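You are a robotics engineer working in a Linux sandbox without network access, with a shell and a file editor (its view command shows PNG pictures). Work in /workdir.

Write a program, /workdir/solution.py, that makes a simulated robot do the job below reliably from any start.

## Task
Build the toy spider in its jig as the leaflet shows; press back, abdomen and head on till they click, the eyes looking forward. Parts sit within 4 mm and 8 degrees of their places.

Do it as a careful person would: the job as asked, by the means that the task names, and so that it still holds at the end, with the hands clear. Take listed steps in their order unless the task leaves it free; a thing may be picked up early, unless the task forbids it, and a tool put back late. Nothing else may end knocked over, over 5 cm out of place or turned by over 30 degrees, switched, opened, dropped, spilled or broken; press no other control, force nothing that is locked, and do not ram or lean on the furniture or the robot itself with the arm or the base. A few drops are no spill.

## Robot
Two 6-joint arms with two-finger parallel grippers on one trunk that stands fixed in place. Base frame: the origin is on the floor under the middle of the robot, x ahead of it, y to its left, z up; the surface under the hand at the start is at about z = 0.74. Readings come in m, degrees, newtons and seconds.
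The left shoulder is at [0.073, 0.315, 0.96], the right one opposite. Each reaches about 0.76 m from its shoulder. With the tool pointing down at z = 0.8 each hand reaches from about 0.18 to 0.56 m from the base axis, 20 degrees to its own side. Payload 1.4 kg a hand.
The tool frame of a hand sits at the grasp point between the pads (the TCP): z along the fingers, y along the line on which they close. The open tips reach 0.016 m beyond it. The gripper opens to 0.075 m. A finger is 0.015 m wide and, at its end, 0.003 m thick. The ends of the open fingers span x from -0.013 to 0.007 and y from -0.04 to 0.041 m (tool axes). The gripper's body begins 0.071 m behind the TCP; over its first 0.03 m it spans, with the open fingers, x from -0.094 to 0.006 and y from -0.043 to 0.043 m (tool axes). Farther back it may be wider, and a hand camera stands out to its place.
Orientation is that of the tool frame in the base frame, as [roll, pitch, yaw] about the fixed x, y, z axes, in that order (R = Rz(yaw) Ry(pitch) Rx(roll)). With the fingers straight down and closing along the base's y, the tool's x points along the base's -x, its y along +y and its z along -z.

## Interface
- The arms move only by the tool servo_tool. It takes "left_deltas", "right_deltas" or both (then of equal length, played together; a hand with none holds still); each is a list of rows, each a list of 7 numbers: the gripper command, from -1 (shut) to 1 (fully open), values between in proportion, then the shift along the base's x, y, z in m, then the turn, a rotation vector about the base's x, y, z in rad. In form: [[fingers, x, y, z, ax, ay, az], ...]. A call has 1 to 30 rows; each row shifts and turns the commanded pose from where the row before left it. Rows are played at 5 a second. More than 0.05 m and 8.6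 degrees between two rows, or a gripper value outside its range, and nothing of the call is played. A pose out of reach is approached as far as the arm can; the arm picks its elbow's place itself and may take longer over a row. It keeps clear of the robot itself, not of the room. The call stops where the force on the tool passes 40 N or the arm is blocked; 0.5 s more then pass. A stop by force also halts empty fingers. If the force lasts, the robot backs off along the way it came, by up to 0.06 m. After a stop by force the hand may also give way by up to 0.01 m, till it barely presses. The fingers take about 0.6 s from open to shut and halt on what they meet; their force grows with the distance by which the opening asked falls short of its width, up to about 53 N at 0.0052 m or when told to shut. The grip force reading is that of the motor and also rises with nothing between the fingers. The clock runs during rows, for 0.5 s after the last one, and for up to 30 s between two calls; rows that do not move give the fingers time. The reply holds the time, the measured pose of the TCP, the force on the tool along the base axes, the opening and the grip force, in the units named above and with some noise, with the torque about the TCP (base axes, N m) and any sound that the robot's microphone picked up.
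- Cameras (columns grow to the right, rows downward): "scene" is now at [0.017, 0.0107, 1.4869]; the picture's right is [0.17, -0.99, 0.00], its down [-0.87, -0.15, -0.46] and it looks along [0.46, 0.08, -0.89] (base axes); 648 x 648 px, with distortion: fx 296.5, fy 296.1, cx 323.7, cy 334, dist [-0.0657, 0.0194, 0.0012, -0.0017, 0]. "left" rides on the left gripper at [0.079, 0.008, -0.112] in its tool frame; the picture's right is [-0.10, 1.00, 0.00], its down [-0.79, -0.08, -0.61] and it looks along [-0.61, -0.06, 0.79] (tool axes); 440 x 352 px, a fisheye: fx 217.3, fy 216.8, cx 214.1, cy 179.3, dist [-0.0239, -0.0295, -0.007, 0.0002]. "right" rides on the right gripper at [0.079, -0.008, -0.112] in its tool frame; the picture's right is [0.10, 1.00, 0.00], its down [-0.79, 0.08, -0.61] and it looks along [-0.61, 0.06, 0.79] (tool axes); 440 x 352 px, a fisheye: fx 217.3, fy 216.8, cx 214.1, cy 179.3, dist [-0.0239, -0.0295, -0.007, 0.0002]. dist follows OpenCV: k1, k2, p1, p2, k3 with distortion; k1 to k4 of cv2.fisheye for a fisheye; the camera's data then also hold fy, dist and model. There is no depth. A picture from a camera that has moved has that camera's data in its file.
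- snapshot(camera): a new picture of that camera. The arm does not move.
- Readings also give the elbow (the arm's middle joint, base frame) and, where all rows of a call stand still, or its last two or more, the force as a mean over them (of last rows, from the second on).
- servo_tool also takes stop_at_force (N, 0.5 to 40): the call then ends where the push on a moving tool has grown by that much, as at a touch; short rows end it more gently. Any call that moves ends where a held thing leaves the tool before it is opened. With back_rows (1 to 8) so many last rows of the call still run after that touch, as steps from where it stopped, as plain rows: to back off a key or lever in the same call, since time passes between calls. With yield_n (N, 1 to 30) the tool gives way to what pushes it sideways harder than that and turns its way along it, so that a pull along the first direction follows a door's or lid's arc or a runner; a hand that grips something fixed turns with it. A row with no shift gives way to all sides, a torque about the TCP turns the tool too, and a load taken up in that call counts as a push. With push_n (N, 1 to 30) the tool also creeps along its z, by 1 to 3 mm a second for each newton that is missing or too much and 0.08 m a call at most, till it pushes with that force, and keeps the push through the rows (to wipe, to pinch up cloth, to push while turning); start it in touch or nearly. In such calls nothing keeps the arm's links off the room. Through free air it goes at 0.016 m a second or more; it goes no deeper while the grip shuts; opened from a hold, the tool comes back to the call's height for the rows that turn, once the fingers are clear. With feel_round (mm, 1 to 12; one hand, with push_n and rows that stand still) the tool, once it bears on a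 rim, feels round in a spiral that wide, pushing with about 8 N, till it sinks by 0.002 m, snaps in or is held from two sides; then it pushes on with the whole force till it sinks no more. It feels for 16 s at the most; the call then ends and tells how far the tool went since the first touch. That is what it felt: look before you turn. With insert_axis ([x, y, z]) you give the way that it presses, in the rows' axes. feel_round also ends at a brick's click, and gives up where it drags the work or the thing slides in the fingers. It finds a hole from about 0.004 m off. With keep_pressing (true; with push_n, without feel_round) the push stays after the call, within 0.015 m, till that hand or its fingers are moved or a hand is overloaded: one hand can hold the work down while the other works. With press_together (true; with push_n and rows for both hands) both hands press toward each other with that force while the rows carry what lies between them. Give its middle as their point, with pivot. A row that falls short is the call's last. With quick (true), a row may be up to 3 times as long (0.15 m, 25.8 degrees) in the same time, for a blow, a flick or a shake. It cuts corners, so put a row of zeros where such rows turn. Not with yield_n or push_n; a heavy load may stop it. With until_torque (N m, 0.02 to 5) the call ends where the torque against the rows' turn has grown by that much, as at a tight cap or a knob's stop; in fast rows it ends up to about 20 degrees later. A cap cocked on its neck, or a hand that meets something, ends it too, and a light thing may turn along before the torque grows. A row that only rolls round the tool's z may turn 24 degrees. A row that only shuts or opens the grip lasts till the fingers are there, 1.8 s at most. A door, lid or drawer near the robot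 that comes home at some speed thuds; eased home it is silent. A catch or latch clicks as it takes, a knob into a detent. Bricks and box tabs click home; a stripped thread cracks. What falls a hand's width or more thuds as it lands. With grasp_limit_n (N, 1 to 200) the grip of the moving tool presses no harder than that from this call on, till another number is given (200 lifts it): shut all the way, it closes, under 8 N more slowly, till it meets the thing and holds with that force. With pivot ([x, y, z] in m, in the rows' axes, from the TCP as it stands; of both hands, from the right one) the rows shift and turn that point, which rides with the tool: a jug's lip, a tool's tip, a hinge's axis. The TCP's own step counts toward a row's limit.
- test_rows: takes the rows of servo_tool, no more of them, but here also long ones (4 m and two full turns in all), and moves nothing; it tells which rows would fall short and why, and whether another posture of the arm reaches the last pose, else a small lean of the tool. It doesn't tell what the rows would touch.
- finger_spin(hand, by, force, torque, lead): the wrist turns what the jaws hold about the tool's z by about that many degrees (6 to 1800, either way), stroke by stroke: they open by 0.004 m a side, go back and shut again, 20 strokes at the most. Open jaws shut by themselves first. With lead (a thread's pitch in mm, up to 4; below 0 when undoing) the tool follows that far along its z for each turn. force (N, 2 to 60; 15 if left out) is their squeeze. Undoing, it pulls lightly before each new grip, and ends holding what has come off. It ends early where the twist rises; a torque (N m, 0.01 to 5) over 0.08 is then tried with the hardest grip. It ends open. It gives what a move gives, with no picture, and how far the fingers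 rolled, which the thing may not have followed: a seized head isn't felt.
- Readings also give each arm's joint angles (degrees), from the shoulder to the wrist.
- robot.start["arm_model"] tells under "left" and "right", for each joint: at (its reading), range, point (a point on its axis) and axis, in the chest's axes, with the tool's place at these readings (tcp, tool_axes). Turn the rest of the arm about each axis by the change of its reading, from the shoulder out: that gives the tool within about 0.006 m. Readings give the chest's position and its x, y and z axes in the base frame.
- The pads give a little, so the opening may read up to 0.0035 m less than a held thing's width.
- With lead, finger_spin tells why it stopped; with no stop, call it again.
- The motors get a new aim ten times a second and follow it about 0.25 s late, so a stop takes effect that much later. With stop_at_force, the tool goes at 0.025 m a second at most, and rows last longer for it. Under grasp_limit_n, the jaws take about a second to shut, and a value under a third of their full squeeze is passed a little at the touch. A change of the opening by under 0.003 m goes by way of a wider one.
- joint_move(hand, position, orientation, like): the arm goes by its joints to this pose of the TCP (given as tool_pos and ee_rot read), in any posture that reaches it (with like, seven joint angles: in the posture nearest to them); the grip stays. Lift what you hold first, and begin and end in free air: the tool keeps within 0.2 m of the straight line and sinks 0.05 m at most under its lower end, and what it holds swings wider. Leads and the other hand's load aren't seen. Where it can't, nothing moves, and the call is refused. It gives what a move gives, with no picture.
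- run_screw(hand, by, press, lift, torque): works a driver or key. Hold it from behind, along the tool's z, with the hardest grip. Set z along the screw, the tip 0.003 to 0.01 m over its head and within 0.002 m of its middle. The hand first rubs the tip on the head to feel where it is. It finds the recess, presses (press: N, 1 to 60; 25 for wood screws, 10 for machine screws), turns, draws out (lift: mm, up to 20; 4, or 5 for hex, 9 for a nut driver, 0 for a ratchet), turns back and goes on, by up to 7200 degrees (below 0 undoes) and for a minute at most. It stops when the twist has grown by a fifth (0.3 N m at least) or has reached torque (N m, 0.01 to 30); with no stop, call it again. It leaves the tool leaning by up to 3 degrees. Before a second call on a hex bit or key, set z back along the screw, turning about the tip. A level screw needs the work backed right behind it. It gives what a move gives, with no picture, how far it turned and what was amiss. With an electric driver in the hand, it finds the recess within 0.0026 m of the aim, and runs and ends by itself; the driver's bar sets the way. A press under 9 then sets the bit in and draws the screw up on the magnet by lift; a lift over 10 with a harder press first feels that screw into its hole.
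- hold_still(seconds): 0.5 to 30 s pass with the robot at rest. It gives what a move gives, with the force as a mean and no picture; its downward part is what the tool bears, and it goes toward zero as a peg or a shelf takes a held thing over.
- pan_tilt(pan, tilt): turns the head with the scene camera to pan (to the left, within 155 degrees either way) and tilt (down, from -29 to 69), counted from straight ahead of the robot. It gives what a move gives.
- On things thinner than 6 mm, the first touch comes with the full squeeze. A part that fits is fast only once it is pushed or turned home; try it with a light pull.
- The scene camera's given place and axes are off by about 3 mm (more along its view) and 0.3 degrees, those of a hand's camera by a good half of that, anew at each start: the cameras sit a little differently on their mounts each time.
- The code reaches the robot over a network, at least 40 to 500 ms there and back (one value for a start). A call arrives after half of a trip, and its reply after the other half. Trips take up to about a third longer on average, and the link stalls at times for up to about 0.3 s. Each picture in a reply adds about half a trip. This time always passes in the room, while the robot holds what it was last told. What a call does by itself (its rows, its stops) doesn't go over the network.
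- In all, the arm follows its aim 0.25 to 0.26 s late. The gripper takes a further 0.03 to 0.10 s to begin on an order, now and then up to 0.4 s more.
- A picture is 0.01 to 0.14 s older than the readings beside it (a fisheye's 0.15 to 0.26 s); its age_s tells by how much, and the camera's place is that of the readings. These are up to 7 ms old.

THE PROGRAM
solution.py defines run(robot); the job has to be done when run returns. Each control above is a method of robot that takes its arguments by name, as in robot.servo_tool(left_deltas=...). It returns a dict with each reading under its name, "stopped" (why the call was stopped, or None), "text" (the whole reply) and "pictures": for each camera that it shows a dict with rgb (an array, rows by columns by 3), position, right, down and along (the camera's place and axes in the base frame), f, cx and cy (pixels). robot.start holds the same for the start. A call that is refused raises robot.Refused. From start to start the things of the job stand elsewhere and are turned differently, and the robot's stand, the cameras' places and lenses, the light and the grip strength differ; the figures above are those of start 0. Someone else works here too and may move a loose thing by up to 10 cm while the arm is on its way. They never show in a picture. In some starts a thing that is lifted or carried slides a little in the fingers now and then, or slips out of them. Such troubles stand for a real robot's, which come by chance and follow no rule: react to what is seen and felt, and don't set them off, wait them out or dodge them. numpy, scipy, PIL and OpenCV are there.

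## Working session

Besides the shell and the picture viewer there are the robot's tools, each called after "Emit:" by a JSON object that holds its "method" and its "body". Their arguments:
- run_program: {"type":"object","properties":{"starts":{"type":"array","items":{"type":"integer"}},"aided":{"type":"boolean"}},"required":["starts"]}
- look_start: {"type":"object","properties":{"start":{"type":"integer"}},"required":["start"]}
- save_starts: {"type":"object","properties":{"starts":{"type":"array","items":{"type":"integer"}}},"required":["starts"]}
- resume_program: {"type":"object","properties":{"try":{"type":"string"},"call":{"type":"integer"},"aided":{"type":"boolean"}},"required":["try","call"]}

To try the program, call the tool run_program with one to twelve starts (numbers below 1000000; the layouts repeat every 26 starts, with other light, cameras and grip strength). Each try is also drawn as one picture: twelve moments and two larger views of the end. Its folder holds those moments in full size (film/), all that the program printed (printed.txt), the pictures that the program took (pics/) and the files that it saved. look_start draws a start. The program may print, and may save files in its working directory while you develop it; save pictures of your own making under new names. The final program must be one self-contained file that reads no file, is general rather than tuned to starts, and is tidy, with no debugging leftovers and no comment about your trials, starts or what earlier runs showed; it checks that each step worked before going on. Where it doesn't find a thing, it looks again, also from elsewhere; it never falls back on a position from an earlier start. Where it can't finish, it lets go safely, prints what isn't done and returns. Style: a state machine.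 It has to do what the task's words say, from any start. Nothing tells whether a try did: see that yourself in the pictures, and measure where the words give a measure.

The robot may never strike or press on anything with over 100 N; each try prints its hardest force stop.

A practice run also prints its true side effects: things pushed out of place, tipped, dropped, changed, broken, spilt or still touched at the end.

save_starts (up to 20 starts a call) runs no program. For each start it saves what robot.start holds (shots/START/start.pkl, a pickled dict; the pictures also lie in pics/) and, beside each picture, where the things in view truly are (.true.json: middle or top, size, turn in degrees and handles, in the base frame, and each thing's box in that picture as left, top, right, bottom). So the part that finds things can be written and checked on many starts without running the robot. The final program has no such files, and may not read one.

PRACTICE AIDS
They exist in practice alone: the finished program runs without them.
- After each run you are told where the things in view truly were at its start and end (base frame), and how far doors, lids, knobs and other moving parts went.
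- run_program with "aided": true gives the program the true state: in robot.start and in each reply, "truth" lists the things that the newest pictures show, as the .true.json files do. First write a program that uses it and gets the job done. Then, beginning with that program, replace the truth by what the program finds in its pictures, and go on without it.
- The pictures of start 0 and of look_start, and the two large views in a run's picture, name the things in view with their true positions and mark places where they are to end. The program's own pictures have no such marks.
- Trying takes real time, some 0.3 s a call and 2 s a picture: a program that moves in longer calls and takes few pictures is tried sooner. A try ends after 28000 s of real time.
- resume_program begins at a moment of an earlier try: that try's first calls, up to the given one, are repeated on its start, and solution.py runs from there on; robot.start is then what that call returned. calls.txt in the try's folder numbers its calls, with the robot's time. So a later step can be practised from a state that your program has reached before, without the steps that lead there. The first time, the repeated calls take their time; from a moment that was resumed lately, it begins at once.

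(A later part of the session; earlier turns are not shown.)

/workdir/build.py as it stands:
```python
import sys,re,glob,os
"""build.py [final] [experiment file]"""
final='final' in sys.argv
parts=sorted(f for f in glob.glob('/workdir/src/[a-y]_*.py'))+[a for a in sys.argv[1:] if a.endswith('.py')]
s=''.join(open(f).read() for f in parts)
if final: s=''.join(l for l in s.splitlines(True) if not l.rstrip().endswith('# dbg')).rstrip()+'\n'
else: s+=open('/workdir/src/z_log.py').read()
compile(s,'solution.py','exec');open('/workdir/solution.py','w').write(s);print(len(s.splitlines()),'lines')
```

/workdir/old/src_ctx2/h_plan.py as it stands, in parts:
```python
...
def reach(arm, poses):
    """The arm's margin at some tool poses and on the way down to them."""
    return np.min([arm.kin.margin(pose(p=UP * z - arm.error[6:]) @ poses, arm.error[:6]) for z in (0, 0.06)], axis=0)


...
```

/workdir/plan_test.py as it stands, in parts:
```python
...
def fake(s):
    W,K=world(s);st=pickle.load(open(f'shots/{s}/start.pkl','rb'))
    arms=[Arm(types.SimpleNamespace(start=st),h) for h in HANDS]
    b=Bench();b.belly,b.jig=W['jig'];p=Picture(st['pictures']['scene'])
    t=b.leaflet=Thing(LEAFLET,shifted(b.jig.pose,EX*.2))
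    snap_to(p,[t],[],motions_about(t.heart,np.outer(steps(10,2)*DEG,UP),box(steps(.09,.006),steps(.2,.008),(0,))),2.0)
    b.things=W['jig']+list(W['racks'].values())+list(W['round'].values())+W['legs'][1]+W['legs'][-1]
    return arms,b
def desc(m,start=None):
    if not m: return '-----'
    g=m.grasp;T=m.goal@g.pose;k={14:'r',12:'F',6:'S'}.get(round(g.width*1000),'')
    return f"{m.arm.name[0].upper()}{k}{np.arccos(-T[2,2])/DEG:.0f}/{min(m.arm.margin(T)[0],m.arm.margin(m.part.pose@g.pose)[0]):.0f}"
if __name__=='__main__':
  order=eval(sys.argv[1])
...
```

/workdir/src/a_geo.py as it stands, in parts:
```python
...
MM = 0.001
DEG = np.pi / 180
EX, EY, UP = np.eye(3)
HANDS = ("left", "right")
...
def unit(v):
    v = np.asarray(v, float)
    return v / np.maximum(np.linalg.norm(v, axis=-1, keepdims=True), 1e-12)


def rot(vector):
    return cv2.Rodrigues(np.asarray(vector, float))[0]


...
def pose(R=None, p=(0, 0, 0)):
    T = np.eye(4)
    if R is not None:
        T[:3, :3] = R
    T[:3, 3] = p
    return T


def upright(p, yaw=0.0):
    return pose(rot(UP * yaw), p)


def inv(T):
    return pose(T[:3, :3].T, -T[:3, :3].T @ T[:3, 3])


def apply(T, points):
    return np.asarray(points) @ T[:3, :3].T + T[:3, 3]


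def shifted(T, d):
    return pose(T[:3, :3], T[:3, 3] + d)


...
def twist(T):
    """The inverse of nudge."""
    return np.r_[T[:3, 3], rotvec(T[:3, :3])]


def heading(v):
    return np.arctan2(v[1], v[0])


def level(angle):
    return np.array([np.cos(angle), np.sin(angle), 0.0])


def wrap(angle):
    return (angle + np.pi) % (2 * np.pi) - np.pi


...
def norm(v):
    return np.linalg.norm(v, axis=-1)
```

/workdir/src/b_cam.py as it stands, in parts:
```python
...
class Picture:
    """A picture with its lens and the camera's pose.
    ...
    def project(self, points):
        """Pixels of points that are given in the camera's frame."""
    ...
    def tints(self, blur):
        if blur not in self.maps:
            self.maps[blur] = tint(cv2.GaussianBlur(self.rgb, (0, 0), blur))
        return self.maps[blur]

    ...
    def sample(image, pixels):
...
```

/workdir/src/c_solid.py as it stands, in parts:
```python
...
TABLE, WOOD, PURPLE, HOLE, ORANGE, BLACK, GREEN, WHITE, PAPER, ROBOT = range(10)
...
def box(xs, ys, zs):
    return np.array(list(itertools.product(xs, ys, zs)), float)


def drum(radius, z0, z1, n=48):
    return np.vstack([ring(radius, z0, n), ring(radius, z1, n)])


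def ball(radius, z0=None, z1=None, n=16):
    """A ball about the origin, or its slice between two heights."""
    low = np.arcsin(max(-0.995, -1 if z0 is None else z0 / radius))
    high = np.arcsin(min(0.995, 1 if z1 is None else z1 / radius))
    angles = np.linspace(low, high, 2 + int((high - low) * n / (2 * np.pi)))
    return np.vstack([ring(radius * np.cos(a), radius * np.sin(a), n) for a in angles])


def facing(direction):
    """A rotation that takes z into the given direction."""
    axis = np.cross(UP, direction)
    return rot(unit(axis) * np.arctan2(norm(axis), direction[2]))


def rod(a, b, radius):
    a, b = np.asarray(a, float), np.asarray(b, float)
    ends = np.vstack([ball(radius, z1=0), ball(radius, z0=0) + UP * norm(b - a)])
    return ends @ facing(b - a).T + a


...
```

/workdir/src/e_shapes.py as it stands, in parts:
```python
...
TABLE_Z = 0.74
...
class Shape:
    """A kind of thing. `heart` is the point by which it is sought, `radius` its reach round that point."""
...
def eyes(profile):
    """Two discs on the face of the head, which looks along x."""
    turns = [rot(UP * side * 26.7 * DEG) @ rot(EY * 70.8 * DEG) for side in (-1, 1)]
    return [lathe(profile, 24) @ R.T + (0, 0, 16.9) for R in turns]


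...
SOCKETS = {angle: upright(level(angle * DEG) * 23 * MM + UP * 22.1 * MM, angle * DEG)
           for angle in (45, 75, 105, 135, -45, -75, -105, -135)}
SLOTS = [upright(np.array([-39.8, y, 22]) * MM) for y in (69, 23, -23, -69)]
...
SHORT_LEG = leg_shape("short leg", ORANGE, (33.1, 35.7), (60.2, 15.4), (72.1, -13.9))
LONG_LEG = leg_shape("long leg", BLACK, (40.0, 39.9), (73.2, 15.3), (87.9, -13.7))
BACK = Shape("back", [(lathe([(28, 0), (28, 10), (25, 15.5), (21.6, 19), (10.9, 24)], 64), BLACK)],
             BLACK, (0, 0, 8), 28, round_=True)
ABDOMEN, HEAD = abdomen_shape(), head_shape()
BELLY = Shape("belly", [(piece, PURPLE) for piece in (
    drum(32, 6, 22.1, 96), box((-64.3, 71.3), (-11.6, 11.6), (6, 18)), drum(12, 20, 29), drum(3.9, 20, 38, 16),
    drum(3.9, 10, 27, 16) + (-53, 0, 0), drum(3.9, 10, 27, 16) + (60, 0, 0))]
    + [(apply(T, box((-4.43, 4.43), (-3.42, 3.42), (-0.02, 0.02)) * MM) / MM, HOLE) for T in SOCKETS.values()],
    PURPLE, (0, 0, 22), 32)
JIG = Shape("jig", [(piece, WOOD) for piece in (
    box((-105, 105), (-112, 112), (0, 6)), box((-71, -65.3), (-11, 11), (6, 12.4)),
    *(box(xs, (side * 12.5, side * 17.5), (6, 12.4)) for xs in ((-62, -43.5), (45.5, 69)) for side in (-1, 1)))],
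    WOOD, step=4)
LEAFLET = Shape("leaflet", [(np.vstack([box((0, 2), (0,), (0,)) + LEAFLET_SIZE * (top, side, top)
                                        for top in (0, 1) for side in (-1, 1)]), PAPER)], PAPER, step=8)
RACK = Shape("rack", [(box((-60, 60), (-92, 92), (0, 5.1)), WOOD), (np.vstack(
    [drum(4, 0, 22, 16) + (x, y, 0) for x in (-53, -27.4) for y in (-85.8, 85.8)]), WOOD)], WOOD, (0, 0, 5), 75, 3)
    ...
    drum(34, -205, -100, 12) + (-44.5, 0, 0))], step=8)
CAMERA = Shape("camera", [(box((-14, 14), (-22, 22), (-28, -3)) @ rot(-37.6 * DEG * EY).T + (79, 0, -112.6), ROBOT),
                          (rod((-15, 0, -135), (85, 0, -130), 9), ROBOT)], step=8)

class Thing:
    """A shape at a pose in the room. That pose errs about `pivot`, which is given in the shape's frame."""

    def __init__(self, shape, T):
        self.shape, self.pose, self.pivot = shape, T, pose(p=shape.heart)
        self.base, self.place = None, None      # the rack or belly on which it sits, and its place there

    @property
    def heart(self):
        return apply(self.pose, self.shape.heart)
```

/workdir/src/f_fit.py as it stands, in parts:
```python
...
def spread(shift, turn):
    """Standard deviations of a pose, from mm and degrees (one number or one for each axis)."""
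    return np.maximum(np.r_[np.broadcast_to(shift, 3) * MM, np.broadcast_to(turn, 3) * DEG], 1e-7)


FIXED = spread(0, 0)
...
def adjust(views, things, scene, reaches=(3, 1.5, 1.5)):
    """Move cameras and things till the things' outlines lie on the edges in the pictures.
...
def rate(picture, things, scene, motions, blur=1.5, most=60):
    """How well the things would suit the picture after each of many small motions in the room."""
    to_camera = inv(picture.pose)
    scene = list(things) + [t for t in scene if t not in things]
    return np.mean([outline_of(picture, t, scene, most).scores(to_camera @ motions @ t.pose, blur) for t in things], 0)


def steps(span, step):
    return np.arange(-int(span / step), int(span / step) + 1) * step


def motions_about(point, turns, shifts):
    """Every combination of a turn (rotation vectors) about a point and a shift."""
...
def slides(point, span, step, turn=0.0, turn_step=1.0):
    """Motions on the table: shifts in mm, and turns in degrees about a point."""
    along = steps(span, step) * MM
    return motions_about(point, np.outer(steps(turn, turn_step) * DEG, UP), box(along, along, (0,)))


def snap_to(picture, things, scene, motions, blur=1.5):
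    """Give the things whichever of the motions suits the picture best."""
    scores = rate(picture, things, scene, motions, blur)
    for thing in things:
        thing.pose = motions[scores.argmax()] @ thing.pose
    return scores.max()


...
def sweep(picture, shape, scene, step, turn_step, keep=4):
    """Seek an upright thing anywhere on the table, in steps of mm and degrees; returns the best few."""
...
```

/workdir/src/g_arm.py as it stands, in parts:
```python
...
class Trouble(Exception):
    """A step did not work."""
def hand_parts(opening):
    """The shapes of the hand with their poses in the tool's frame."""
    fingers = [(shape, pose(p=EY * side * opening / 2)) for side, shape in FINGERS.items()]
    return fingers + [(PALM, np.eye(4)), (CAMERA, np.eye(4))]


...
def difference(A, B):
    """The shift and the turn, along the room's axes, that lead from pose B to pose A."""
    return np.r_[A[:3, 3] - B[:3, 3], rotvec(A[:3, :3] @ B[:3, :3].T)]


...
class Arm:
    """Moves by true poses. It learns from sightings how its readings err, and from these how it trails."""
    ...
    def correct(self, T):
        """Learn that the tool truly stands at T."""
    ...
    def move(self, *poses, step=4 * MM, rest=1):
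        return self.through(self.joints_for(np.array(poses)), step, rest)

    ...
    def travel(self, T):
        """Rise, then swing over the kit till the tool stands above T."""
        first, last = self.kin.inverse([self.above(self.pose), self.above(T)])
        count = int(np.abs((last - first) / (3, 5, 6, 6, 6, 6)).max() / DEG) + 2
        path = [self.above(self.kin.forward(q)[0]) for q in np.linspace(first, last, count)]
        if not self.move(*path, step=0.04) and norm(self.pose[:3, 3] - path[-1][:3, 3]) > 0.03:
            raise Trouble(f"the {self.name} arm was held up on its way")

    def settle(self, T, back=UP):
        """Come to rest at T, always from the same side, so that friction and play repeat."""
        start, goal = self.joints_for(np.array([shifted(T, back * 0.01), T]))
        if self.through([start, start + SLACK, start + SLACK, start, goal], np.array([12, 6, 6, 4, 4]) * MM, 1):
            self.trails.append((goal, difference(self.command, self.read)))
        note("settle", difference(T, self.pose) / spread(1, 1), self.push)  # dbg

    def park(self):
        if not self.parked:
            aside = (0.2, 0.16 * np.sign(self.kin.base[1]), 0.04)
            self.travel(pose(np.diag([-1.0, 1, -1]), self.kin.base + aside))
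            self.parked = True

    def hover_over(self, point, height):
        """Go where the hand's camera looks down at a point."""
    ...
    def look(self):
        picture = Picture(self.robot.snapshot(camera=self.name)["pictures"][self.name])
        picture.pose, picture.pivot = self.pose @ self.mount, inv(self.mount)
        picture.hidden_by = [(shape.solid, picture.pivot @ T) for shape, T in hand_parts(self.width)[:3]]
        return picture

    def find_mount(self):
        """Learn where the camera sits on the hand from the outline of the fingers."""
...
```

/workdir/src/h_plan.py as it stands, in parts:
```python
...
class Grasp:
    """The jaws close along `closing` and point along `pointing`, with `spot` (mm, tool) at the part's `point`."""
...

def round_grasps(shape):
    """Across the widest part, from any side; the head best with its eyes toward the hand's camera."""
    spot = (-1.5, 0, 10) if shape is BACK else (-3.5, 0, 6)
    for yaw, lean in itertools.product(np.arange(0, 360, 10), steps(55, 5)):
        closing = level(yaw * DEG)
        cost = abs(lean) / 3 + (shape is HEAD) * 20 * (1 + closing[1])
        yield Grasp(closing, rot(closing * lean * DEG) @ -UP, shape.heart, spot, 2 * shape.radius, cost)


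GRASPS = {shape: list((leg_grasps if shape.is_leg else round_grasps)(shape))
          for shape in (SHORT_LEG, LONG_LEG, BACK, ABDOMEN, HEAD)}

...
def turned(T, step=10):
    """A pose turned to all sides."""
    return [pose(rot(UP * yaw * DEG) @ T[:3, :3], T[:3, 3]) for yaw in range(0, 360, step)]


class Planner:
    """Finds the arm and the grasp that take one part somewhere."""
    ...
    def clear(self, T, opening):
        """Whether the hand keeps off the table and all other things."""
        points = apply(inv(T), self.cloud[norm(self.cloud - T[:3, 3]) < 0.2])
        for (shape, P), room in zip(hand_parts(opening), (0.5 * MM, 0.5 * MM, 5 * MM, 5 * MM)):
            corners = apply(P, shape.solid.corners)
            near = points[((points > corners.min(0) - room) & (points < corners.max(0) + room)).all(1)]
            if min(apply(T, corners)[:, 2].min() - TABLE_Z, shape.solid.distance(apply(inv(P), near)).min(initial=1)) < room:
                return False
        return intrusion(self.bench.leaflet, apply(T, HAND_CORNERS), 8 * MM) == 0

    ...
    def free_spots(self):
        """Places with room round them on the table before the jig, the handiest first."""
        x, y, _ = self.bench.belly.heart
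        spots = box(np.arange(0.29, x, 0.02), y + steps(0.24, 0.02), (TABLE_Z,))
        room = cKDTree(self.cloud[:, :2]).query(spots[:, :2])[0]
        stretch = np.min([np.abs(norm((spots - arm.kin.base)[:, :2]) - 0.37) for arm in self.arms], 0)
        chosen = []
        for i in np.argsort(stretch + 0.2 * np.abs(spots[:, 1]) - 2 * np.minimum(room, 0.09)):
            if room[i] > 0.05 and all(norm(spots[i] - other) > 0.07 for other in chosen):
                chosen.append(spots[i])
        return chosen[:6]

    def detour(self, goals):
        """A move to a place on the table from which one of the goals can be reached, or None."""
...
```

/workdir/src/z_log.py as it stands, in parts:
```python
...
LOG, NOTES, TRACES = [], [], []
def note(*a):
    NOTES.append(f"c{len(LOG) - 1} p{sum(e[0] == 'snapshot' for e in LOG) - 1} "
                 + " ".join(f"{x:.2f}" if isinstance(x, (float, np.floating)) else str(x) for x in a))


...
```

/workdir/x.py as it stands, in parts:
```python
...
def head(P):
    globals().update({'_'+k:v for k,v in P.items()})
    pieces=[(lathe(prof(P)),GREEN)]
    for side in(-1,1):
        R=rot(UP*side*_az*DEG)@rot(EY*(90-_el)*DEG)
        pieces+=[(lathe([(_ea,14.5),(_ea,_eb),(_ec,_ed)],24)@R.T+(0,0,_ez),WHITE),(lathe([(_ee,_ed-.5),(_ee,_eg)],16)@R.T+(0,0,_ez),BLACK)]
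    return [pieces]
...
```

```bash
cd /workdir && cat > src/i_bench.py <<'E'
# ---------------------------------------------------------------- what stands on the table

LOOSE = spread((6, 6, 0.3), (0.2, 0.2, 4))
IN_JIG = spread((0.7, 0.7, 0.05), (0.05, 0.05, 0.7))
IN_PLACE = spread(1.0, 2.5)
EYE_SPOTS = np.vstack(eyes([(4.0, 18)])) * MM


def without_spin(doubt, shape):
    """A round thing's turn about its own axis can't be seen."""
    return doubt * (1, 1, 1, 1, 1, 1e-3 if shape.round else 1)


class Bench:
    """The things on the table as last seen."""

    def __init__(self):
        self.things, self.belly, self.jig, self.leaflet = [], None, None, None

    def of(self, shape):
        return [t for t in self.things if t.shape is shape]

    def on(self, base):
        return [t for t in self.things if t.base is base]

    def near(self, point, radius=0.22):
        return [t for t in self.things if norm(t.heart - point) < radius]

    def best_group(self, picture, groups, least):
        """Add whichever group of things suits the picture best, if it suits well enough."""
        scores = [snap_to(picture, g, self.near(g[0].heart), slides(g[0].heart, 6, 2, 4, 2), 1.0) for g in groups]
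        note("found", groups and groups[0][0].shape.name, np.sort(scores)[::-1][:4] * 100)  # dbg
        if max(scores, default=0) < least:
            return None
        self.things += groups[np.argmax(scores)]
        return groups[np.argmax(scores)]

    def survey(self, picture):
        """Seek whatever is still missing in a picture of the whole table, and tell whether all is there."""
        if not self.belly:
            groups = [[t, Thing(JIG, t.pose)] for t in sweep(picture, BELLY, [], 5, 6, 8) if t.pose[0, 0] > 0]
            if not self.best_group(picture, groups, 0.4):
                return False
            self.belly, self.jig = self.things
            self.leaflet = Thing(LEAFLET, shifted(self.jig.pose, EX * 0.21))
            shifts = box(steps(0.09, 0.006), steps(0.2, 0.008), (0,))
            snap_to(picture, [self.leaflet], [], motions_about(self.leaflet.heart, np.outer(steps(12, 2) * DEG, UP), shifts), 2)
        for _ in range(2 - len(self.of(RACK))):
            groups = [self.filled(Thing(RACK, t.pose @ upright((0, 0, 0), turn)), order)
                      for t in sweep(picture, RACK, self.things + [self.leaflet], 7, 6)
                      for turn in (0, np.pi) for order in (1, -1)]
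            self.best_group(picture, groups, 0.3)
        for shape in (ABDOMEN, BACK, HEAD):
            if not self.of(shape):
                self.best_group(picture, [[t] for t in sweep(picture, shape, self.things + [self.leaflet], 3, 12, 8)], 0.3)
        return len(self.of(RACK)) == 2 and all(self.of(shape) for shape in (ABDOMEN, BACK, HEAD))

    @staticmethod
    def filled(rack, order):
        """A rack with two short legs at one end and two long ones at the other."""
        legs = [Thing(shape, None) for shape in (SHORT_LEG, SHORT_LEG, LONG_LEG, LONG_LEG)[::order]]
        for leg, slot in zip(legs, SLOTS):
            leg.seat(rack, slot)
        return [rack] + legs

    def sight_jig(self, arm, picture):
        """Correct the arm's pose by the jig, and find the belly in it."""
        first = arm.sighted_at is None
        eye, scene = picture.pose[:3, 3], [t for t in self.near(self.belly.heart) if t is not arm.held]
        if arm.held:
            picture.hidden_by.append((arm.held.shape.solid, picture.pivot @ arm.in_hand))
        swings = steps(9 if first else 3, 0.6) * DEG
        turns = box(swings, swings, steps(4 * first, 2) * DEG) @ facing(unit(self.belly.heart - eye)).T
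        motions = motions_about(eye, turns, np.zeros(3))
        picture.pose = inv(motions[rate(picture, [self.belly, self.jig], scene, motions).argmax()]) @ picture.pose
        self.belly.pose = self.jig.pose
        adjust({picture: spread(8, 4)}, {self.jig: FIXED, self.belly: FIXED}, scene, (6, 4) if first else (4,))
        shares = adjust({picture: spread(3, 1.5)}, {self.jig: FIXED, self.belly: IN_JIG}, scene, (2.5, 1.5))
        T = picture.pose @ inv(arm.mount)
        note("jig", *shares.values(), difference(T, arm.pose) / spread(1, 1), "belly", difference(self.belly.pose, self.jig.pose)[[0, 1, 5]] / (MM, MM, DEG))  # dbg
        if shares[self.belly] < 0.35:
            raise Trouble("the belly was not recognised")
        arm.correct(T)

    def sight_loose(self, arm, picture, part):
        """Find a part, and the rack in which it may stand, near where it was last seen."""
        scene, base = self.near(part.heart), part.base or part
        before = part.pose  # dbg
        legs = self.on(base)
        snap_to(picture, [base] + legs, scene, slides(base.heart, 16, 1.6, 6 if legs else 0, 2))
        if part.shape is HEAD:
            self.find_eyes(picture, part)
        doubt = without_spin(LOOSE, base.shape)
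        shares = adjust({picture: spread(2.5, 1) if legs else spread(1, 0.3)}, {base: doubt}, scene, (5, 3, 1.5))
        base.pose = upright((*base.pose[:2, 3], TABLE_Z), heading(base.pose[:, 0]))
        for leg in legs:
            leg.seat(base, leg.place)
        if legs:
            shares = adjust({picture: spread(0.5, 0.2)}, {base: FIXED, part: IN_PLACE}, scene, (4, 2, 1.5))
        T = picture.pose @ inv(arm.mount)
        note("loose", *shares.values(), difference(T, arm.pose) / spread(1, 1), "part", difference(part.pose, before) / spread(1, 1), legs and twist(inv(base.pose @ part.place) @ part.pose) / spread(1, 1), truth_of(part))  # dbg
        if shares[part] < 0.4:
            return False
        arm.correct(T)
        return True

    @staticmethod
    def find_eyes(picture, head):
        """Turn the head till its eyes cover what is not green on it."""
        T = inv(picture.pose) @ head.pose
        redness = picture.tints(0.7)[..., 1]
        green = np.median(picture.sample(redness, picture.project(apply(T, ball(10) * MM + HEAD.heart))))
        turns, scores = steps(180, 5) * DEG, []
        for turn in turns:
            spots = apply(T @ upright((0, 0, 0), turn), EYE_SPOTS)
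            shown = np.maximum(-(unit(spots - apply(T, HEAD.heart)) * unit(spots)).sum(1), 0)
            white = np.clip((picture.sample(redness, picture.project(spots)) - green) / 0.25 - 1, -1, 1)
            scores.append(np.mean(shown * white) - 0.003 * abs(turn))
        note("eyes", turns[np.argmax(scores)] / DEG, max(scores))  # dbg
        head.pose = head.pose @ upright((0, 0, 0), turns[np.argmax(scores)])

    def sight_held(self, arm, picture, grasp):
        """Find how the part lies in the fingers."""
        part = arm.held
        part.pivot = pose(grasp.pose[:3, :3], grasp.point)
        part.pose = shifted(part.pose, -arm.pose[:3, 1] * apply(arm.in_hand, grasp.point)[1])
        doubt = spread((1.0, 0.3, 1.0), 2.5 if part.shape.is_leg else (1, 2, 1))
        share = adjust({picture: FIXED}, {part: doubt}, self.near(part.heart), (5, 3, 1.5))[part]
        note("held", share, twist(inv(arm.pose) @ part.pose @ grasp.pose) / spread(1, 1), arm.width * 1000)  # dbg
        arm.in_hand = inv(arm.pose) @ part.pose
        return share

    def sight_fitted(self, picture, part):
        """Find a part on the belly, and tell whether it sits in its place."""
        part.seat(self.belly, part.place)
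        doubt = without_spin(spread((0.7, 0.7, 3), 2.5), part.shape)
        share = adjust({picture: FIXED}, {part: doubt}, self.near(part.heart), (5, 3, 1.5))[part]
        off = twist(inv(self.belly.pose @ part.place) @ part.pose)
        note("FITTED", part.shape.name, share, off / spread(1, 1), truth_of(part))  # dbg
        return share > 0.35 and norm(off[:3]) < 3.5 * MM and norm(off[3:]) < 7 * DEG


E
cat >> src/e_shapes.py <<'E'

    def seat(self, base, place):
        self.base, self.place, self.pose, self.pivot = base, place, base.pose @ place, np.eye(4)


E
cat >> src/z_log.py <<'E'


def truth_of(part):
    c = apply(part.pose, (part.shape.solid.corners.min(0) + part.shape.solid.corners.max(0)) / 2 * ((1, 1, 1) if part.shape.is_leg else (0, 0, 1)))
    l = [t for t in LOG[-1][1].get("truth", []) if t["name"].endswith(part.shape.name)]
    if not l: return ""
    t = min(l, key=lambda t: norm(t["centre"] - c))
    return f"TRUE d{(t['centre'] - c) * 1000} z{t['centre'][2]} dyaw {wrap((t['yaw'] - 90 * (not part.shape.is_leg)) * DEG - heading(part.pose[:, 0])) / DEG:.0f} tilt {t['tilt']}"
E
cat > src/x3.py <<'E'
def run(robot):
    arms = [Arm(robot, h) for h in HANDS]
    for a in arms: a.park()
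    bench = Bench()
    bench.survey(Picture(robot.snapshot(camera="scene")["pictures"]["scene"]))
    a = arms[0]; a.leaflet = bench.leaflet
    a.find_mount()
    a.hover_over(bench.belly.heart, 0.09)
    bench.sight_jig(a, a.look())
    P = np.array([.68, .23, TABLE_Z])
    out = unit((P - a.kin.base) * (1, 1, 0)); across = np.cross(UP, out)
    for L, roll in ((40, 0), (56, 0), (64, 0), (64, 25), (64, -25)):
        R = rot(-across * L * DEG) @ np.c_[-out, across, -UP] @ rot(UP * roll * DEG)
        lows = [apply(pose(R) @ T, s.solid.corners)[:, 2].min() for s, T in hand_parts(a.width)]
        T = pose(R, P - UP * min(lows))
        a.travel(T); a.settle(shifted(T, UP * .012)); a.settle(shifted(T, UP * .012))
        note("=====", L, roll, (np.array(lows) - min(lows)) * 1000)
        for z in np.arange(9, -25, -2.5):
            a.move(shifted(T, UP * z * MM), step=1.3 * MM, rest=2)
            note(z, np.array([apply(a.pose @ X, s.solid.corners)[:, 2].min() - TABLE_Z for s, X in hand_parts(a.width)]) * 1000, a.push, a.reply["left_moment"], ((a.pose @ a.mount)[2, 3] - TABLE_Z) * 1000)
            if a.push > 7: break
        a.look()
    a.park()
E
python3 build.py src/x3.py
```

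```text
1179 lines
```

Emit:
{"method": "run_program", "body": {"starts": [22], "aided": true}}

```text
start 22: the program ran to its end; ended at 149 s after 77 calls; force stops 0; side effects: none; picture: runs/010_start22/film.png
truly, at the start (base frame, m): short leg middle [0.322, 0.261, 0.775], turned 77.0 degrees; short leg middle [0.367, 0.251, 0.775], turned 77.0 degrees; long leg middle [0.414, 0.248, 0.777], turned 77.0 degrees; long leg middle [0.459, 0.238, 0.777], turned 77.0 degrees; short leg middle [0.454, -0.299, 0.775], turned -80.0 degrees; short leg middle [0.499, -0.29, 0.775], turned -80.0 degrees; long leg middle [0.546, -0.29, 0.777], turned -80.0 degrees; long leg middle [0.591, -0.282, 0.777], turned -80.0 degrees; spider back middle [0.642, -0.032, 0.752], turned -6.0 degrees; spider abdomen middle [0.305, -0.149, 0.764], turned 80.0 degrees; spider head middle [0.258, -0.252, 0.756], turned -91.0 degrees; leg block middle [0.39, 0.25, 0.751], turned -103.0 degrees; spider belly middle [0.509, -0.045, 0.762], turned -90.0 degrees; treat insert middle [0.495, -0.59, 0.764], turned -80.0 degrees; leg block middle [0.523, -0.29, 0.751], turned -80.0 degrees
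truly, at the end (base frame, m): short leg middle [0.322, 0.261, 0.775], turned 77.0 degrees; short leg middle [0.367, 0.251, 0.775], turned 77.0 degrees; long leg middle [0.414, 0.248, 0.777], turned 77.0 degrees; long leg middle [0.459, 0.238, 0.777], turned 77.0 degrees; short leg middle [0.454, -0.299, 0.775], turned -80.0 degrees; short leg middle [0.499, -0.29, 0.775], turned -80.0 degrees; long leg middle [0.546, -0.29, 0.777], turned -80.0 degrees; long leg middle [0.591, -0.282, 0.777], turned -80.0 degrees; spider back middle [0.642, -0.032, 0.752], turned -6.0 degrees; spider abdomen middle [0.305, -0.149, 0.764], turned 80.0 degrees; spider head middle [0.258, -0.252, 0.756], turned -91.0 degrees; house side middle [0.26, 0.57, 0.779], turned -90.0 degrees; bare tree middle [0.335, 0.57, 0.796], turned -90.0 degrees; window gable middle [0.41, 0.57, 0.811], turned -90.0 degrees; slotted block middle [0.335, 0.57, 0.748], turned -90.0 degrees; ball of twine middle [0.527, 0.396, 0.776], turned -101.0 degrees
```

```bash
cd /workdir && cut -c1-130 runs/010_start22/notes.txt; grep -c . solution.py; wc -l src/[a-y]_*.py | tail -12
```

```text
c3 p0 found belly [69.5 28.8 22.  14.3]
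c3 p0 found rack [51.7 51.7 38.2 38.2]
c3 p0 found rack [37.9 37.9 26.4 26.4]
c3 p0 found abdomen [52.  32.8 29.6 25.9]
c3 p0 found back [91.5 48.4 46.5 42.9]
c3 p0 found head [83.4 74.1 71.8 70.9]
c5 p1 mount [-0.9  0.7 -0.7 -0.1  0.1  0.2]
c7 p2 mount [-0.  -0.3 -0.4 -0.  -0.   0. ]
c9 p2 settle [-0.5 -0.6 -1.7  0.1 -0.1 -0.7] 1.60
c10 p3 jig 0.91 0.96 [ 7.5  2.7  0.3 -1.6 -0.5  0.7] belly [ 0.1 -0.4  0. ]
c12 p3 settle [1.5 1.5 0.2 0.1 0.  0.3] 1.90
c13 p3 settle [-1.1 -0.2 -0.5  0.1  0.2  0. ] 2.20
c13 p3 ===== 40 0 [ 0.   0.  52.5 36.6]
c14 p3 9.00 [ 7.7  7.7 60.1 44.1] 1.42 [0.0, 0.05, 0.0] 58.13
c15 p3 6.50 [ 6.3  6.3 58.7 42.7] 1.73 [0.04, 0.08, 0.05] 56.73
c16 p3 4.00 [ 3.5  3.5 55.9 39.7] 1.16 [0.01, 0.04, 0.03] 53.71
c17 p3 1.50 [ 1.5  1.5 53.9 37.7] 0.53 [0.01, 0.04, 0.02] 51.71
c18 p3 -1.00 [ 0.1  0.1 52.5 36.5] 3.80 [0.02, 0.01, 0.07] 50.53
c19 p3 -3.50 [-0.4 -0.4 52.  36. ] 6.21 [0.03, 0.08, 0.01] 50.03
c20 p3 -6.00 [-1.1 -1.1 51.4 35.6] 8.69 [0.08, 0.1, 0.04] 49.55
c23 p4 settle [ 1.7  0.2  0.5 -0.  -0.2  0.1] 2.00
c24 p4 settle [-1.1  0.8 -0.2 -0.  -0.2  0. ] 2.20
c24 p4 ===== 56 0 [ 6.3  6.3 43.8  0. ]
c25 p4 9.00 [16.7 16.7 54.2 10.5] 1.82 [0.01, 0.03, 0.05] 27.00
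c26 p4 6.50 [13.7 13.7 51.3  7.8] 2.21 [-0.02, 0.08, 0.03] 24.23
c27 p4 4.00 [11.6 11.6 49.   5.1] 1.70 [-0.02, 0.08, 0.02] 21.66
c28 p4 1.50 [ 9.6  9.6 47.2  3.7] 1.82 [0.05, 0.06, 0.05] 20.13
c29 p4 -1.00 [ 7.4  7.4 45.   1.5] 1.87 [0.04, 0.04, 0.05] 17.93
c30 p4 -3.50 [ 4.9  4.9 42.4 -1.3] 2.03 [0.03, 0.03, 0.0] 15.20
c31 p4 -6.00 [ 1.1  1.1 38.7 -4.8] 3.52 [0.06, 0.3, 0.1] 11.63
c32 p4 -8.50 [ 0.5  0.5 38.1 -5.4] 7.00 [0.07, 0.75, 0.13] 11.03
c33 p4 -11.00 [-0.4 -0.4 37.4 -5.6] 11.43 [0.18, 1.44, 0.14] 10.70
c36 p5 settle [ 0.  -0.3 -0.8 -0.1 -0.4  0. ] 1.20
c37 p5 settle [ 0.4  0.5 -0.2  0.3  0.3  0.2] 2.40
c37 p5 ===== 64 0 [30.3 30.3 59.2  0. ]
c38 p5 9.00 [40.2 40.1 68.8  9.2] 2.51 [-0.04, 0.0, 0.0] 29.32
c39 p5 6.50 [36.8 36.8 65.7  6.4] 0.85 [-0.04, 0.05, 0.03] 26.48
c40 p5 4.00 [34.  34.  63.   3.9] 1.80 [-0.01, 0.06, 0.02] 23.91
c41 p5 1.50 [32.  32.  60.9  1.6] 2.55 [0.0, 0.02, 0.03] 21.68
c42 p5 -1.00 [30.2 30.2 59.1 -0.2] 2.21 [-0.05, 0.04, 0.01] 19.88
c43 p5 -3.50 [27.3 27.3 56.3 -2.8] 2.55 [-0.02, 0.04, 0.0] 17.21
c44 p5 -6.00 [24.8 24.8 53.8 -5.3] 2.98 [0.01, 0.05, 0.02] 14.71
c45 p5 -8.50 [24.  24.  53.  -6.1] 8.48 [0.1, 1.05, 0.01] 13.91
c48 p6 settle [ 1.3 -0.1 -0.8  0.  -0.  -0. ] 2.10
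c49 p6 settle [-0.6 -0.8 -1.6 -0.   0.4 -0. ] 1.70
c49 p6 ===== 64 25 [25.2 34.2 44.   0. ]
c50 p6 9.00 [33.7 42.7 52.4  8. ] 2.52 [0.0, 0.0, 0.02] 36.48
c51 p6 6.50 [32.8 41.8 51.4  7. ] 2.63 [-0.01, 0.03, 0.05] 35.50
c52 p6 4.00 [29.8 38.8 48.5  4.3] 2.59 [-0.01, 0.05, 0.03] 32.78
c53 p6 1.50 [27.6 36.6 46.4  2.2] 2.19 [-0.01, 0.05, 0.0] 30.65
c54 p6 -1.00 [23.7 32.7 42.6 -1.3] 2.18 [0.03, 0.05, 0.02] 27.02
c55 p6 -3.50 [21.6 30.6 40.5 -3.4] 2.83 [0.03, 0.06, 0.04] 24.91
c56 p6 -6.00 [19.5 28.5 38.4 -5.6] 2.37 [0.0, 0.02, 0.06] 22.81
c57 p6 -8.50 [17.2 26.2 36.1 -7.9] 2.61 [0.01, 0.03, 0.01] 20.51
c58 p6 -11.00 [ 14.5  23.5  33.4 -10.6] 2.58 [0.01, 0.04, 0.03] 17.81
c59 p6 -13.50 [ 12.2  21.2  31.1 -12.9] 3.46 [0.02, 0.25, 0.06] 15.51
c60 p6 -16.00 [ 11.9  21.   30.6 -13. ] 5.65 [0.21, 0.81, 0.25] 15.43
c61 p6 -18.50 [ 10.6  19.9  29.1 -14.1] 10.68 [0.38, 1.28, 0.38] 14.53
c64 p7 settle [ 1.  -0.1 -2.2 -0.  -0.  -0. ] 1.90
c65 p7 settle [-0.7 -0.1 -1.4  0.1  0.1  0. ] 2.80
c65 p7 ===== 64 -25 [34.2 25.2 44.   0. ]
c66 p7 9.00 [43.9 34.8 53.4  9.4] 2.24 [0.02, 0.09, 0.03] 32.94
c67 p7 6.50 [40.9 31.8 50.5  6.7] 2.80 [-0.02, 0.05, 0.03] 30.22
c68 p7 4.00 [38.  28.9 47.6  3.8] 2.21 [0.0, 0.03, 0.07] 27.31
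c69 p7 1.50 [36.1 27.  45.6  1.6] 2.41 [-0.01, 0.03, 0.08] 25.14
c70 p7 -1.00 [33.5 24.4 43.1 -0.7] 2.86 [-0.05, 0.02, 0.04] 22.81
c71 p7 -3.50 [30.2 21.2 40.  -3.8] 2.68 [0.02, 0.04, 0.02] 19.69
c72 p7 -6.00 [27.5 18.4 37.1 -6.7] 2.51 [-0.03, 0.04, 0.05] 16.81
c73 p7 -8.50 [25.8 16.7 35.4 -8.4] 2.72 [0.02, 0.06, 0.0] 15.11
c74 p7 -11.00 [24.7 15.6 34.3 -9.6] 4.87 [0.03, 0.37, -0.01] 13.93
c75 p7 -13.50 [ 24.1  14.9  33.5 -10.1] 8.36 [0.05, 0.9, -0.07] 13.49
c77 p8 cpu 4.51
941
   83 src/a_geo.py
   64 src/b_cam.py
  197 src/c_solid.py
   62 src/d_kin.py
  108 src/e_shapes.py
  130 src/f_fit.py
  180 src/g_arm.py
  119 src/h_plan.py
  142 src/i_bench.py
 1085 total
```

```bash
cd /workdir
python3 - <<'E'
s=open('src/e_shapes.py').read()
a=s.index('CAMERA = ');b=s.index('class Thing')
s=s[:a]+'''CAMERA = Shape("camera", [(rod((-15, 0, -135), (85, 0, -130), 9), ROBOT)] + [
    (drum(11, -24, 0, 12) @ rot(-37.6 * DEG * EY).T + (79, y, -112.6), ROBOT) for y in (-8, 8)], step=8)


'''+s[b:]
open('src/e_shapes.py','w').write(s)
s=open('src/h_plan.py').read()
a=s.index('def round_grasps');b=s.index('GRASPS = ')
s=s[:a]+'''def round_grasps(shape):
    """Across the widest part, by the very tips where the hand lies flat to reach far; the head best by its ears."""
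    leans = np.r_[steps(45, 5), np.outer((1, -1), (48, 51, 54, 57)).flat]
    for yaw, lean in itertools.product(np.arange(0, 360, 10), leans):
        closing = level(yaw * DEG)
        spot = (-1.5, 0, 12) if abs(lean) > 45 else (-1.5, 0, 10) if shape is BACK else (-3.5, 0, 6)
        cost = abs(lean) / 3 + (shape is HEAD) * 20 * (1 + closing[1])
        yield Grasp(closing, rot(closing * lean * DEG) @ -UP, shape.heart, spot, 2 * shape.radius, cost)


'''+s[b:]
s=s.replace("(0.5 * MM, 0.5 * MM, 5 * MM, 5 * MM)","(0.5 * MM, 0.5 * MM, 5 * MM, 3.5 * MM)").replace("chosen[:6]","chosen")
open('src/h_plan.py','w').write(s)
s=open('plan_test.py').read()
a=s.index("if __name__")
s=s[:a]+'''from scipy.optimize import linear_sum_assignment
PG=((BACK,upright((0,0,.029))),(ABDOMEN,upright((.06,0,.018))),(HEAD,upright((-.053,0,.018),np.pi)))
if __name__=='__main__':
  for s in range(26):
    arms,b=fake(s);out=[];t0=time.time();early=[]
    ghosts=[Thing(SHORT_LEG if abs(a) in(75,105) else LONG_LEG,b.belly.pose@T) for a,T in SOCKETS.items()]
    for sh,P in PG:
        t=b.of(sh)[0];G=turned(b.belly.pose@P);keep=b.things;b.things=keep+ghosts;pl=Planner(arms,b,t);b.things=keep
        if not pl.move(t.pose,G):
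            m=Planner(arms,b,t).detour(G if sh.round else G[:1]);early.append(sh.name+desc(m))
            if m: t.pose=m.goal;early.append(str(m.goal[:2,3]))
        ghosts.append(Thing(sh,G[0]))
    for sh,A in((SHORT_LEG,[75,105,-75,-105]),(LONG_LEG,[-45,-135,45,135])):
      while A:
        ms=[[Planner(arms,b,t).move(t.pose,[b.belly.pose@SOCKETS[a]]) for t in b.of(sh) if not t.base] for a in A]
        m=ms[0][linear_sum_assignment([[x.cost if x else 500 for x in r] for r in ms])[1][0]];out.append(desc(m));A.pop(0)
        if m: m.part.pose=m.goal;m.part.base=b.belly
    for sh,P in PG:
        t=b.of(sh)[0];G=b.belly.pose@P;G=turned(G) if sh.round else [G];pl=Planner(arms,b,t);m=pl.move(t.pose,G);r='|'
        if not m:
            m=pl.detour(G);r+=desc(m)+'>'
            if m: t.pose=m.goal;m=pl.move(t.pose,G)
        out.append(r+desc(m));t.pose=G[0]
    print(f'{s:2d}',*[f'{o:7s}' for o in out],*early,round(time.time()-t0))
'''
open('plan_test.py','w').write(s)
E
python3 plan_test.py
```

```text
 0 Lr23/23 Lr23/21 Rr56/16 Lr51/15 Rr56/18 RS37/14 Lr31/19 Lr22/16 |L15/14 |L30/17 |L5/19  1
 1 Lr32/14 Lr41/19 Rr32/12 Rr41/17 Rr36/17 RS37/16 Lr41/21 LS41/21 |L48/5  |R45/15 |L20/13 1
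 2 Lr32/19 Rr27/16 Rr23/22 Rr23/17 Rr22/17 Rr22/7  Lr31/17 Rr51/17 |R15/14 |R30/21 |R5/17  2
 3 Lr32/19 Rr27/15 Rr23/21 Rr23/16 Rr22/16 Rr31/11 Lr31/17 Rr51/16 |R15/12 |R30/20 |L51/13>L20/16 2
 4 Lr15/17 Lr15/17 Rr51/18 Lr19/4  Rr46/16 Lr60/7  Lr18/20 Lr14/13 |L40/16 |L20/14 |L54/14>L0/22 2
 5 Lr15/13 Lr15/14 Rr41/20 Rr56/16 Rr41/22 RS37/12 Lr27/14 Lr18/13 |R35/12 |L35/17 |L0/20  1
 6 Lr23/14 Lr27/16 Rr27/17 Rr32/15 Rr31/16 RS49/15 Lr27/20 Rr51/15 |R48/11 |R35/17 |L20/15 1
 7 Lr15/13 Lr15/14 Rr41/20 Rr56/16 Rr41/22 RS41/22 Lr18/18 Lr18/14 |L0/16  |L48/14 |L30/22 backL54/4 [0.29  0.005] 2
 8 Lr32/15 Lr37/12 Rr37/21 Rr41/14 Rr36/15 RF20/15 Lr36/19 LS49/18 |L30/17 |L45/17 |R48/18 1
 9 Lr27/22 Lr27/13 Rr27/20 Rr32/18 Rr27/16 RF10/9  Lr27/18 LS38/19 |L20/14 |L35/22 |R0/10  1
10 Lr37/16 Lr41/16 Rr51/22 Rr61/16 Rr51/15 RS49/20 Lr41/15 Lr60/5  |L35/17 |L51/13 |R51/8  abdomenR30/12 [ 0.29  -0.005] 2
11 Lr32/13 Lr41/19 Rr37/21 Rr41/15 Rr36/15 RS37/23 Lr36/17 LS37/28 |L30/15 |L45/15 |L20/15 1
12 Lr15/14 Lr15/14 Rr41/18 Rr56/13 Rr41/20 RS41/21 Lr18/18 Lr18/14 |L25/21 |L25/22 |L10/16 1
13 Lr15/22 Lr19/15 Lr15/17 Lr23/17 Rr46/17 Lr31/13 Lr36/16 Lr27/15 |L5/14  |L20/19 |L0/24  1
14 Lr15/12 Lr15/12 Rr41/18 Lr41/12 Rr41/19 RS37/37 Lr18/16 Lr18/13 |L20/22 |L25/20 |L0/18  1
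15 Lr27/22 Lr27/13 Rr27/20 Rr32/18 Rr27/16 RF10/16 Lr27/18 Rr56/15 |L40/14 |R48/16 |R15/20 1
16 Lr19/14 Lr19/12 Lr23/16 Lr19/12 Rr31/15 Lr31/12 Lr22/19 Lr22/9  |L15/16 |R40/17 |L10/11 1
17 Lr27/15 Lr32/17 Rr41/19 Rr51/15 Rr41/16 RS37/18 Lr31/18 Lr46/12 |L25/14 |L40/20 |R54/16>L15/13 1
18 Lr32/13 Lr41/18 Rr32/12 Rr41/17 Rr36/17 RS38/16 Lr36/17 LS39/15 |L30/15 |R54/6  |L30/19 1
19 Lr27/22 Lr27/13 Rr27/18 Rr32/16 Rr31/12 RS37/21 Lr27/18 Lr46/4  |L20/14 |L35/22 |R15/18 1
20 Lr15/14 Lr15/14 Rr41/20 Rr56/15 Rr41/22 RS38/13 Lr18/18 Lr18/14 |L10/16 |L25/22 |R54/16 1
21 Lr37/12 Lr51/18 Rr27/16 Rr32/17 Rr31/19 Rr46/12 Lr41/19 LS41/17 |R25/17 |R40/17 |L30/14 headR57/14 [ 0.29 -0.01] 1
22 Lr32/19 Lr37/12 Rr23/22 Rr23/17 Rr22/14 Rr22/7  Lr31/17 LF15/16 |L48/10 |R30/21 |R5/16  1
23 Lr27/14 Lr32/16 Rr41/17 Lr32/12 Rr41/14 Lr56/16 Lr31/16 Lr46/12 |L48/10 |R51/14 |R57/5>L15/16 1
24 Lr32/14 Rr37/14 Rr32/12 Rr41/16 Rr36/17 RS39/15 Lr36/19 Rr60/16 |L45/15 |L45/17 |R20/13 1
25 Lr23/12 Lr27/14 Rr27/20 Rr32/18 Rr27/17 RF10/17 Lr27/19 LF10/20 |L20/15 |R54/17 |R48/25 1
```

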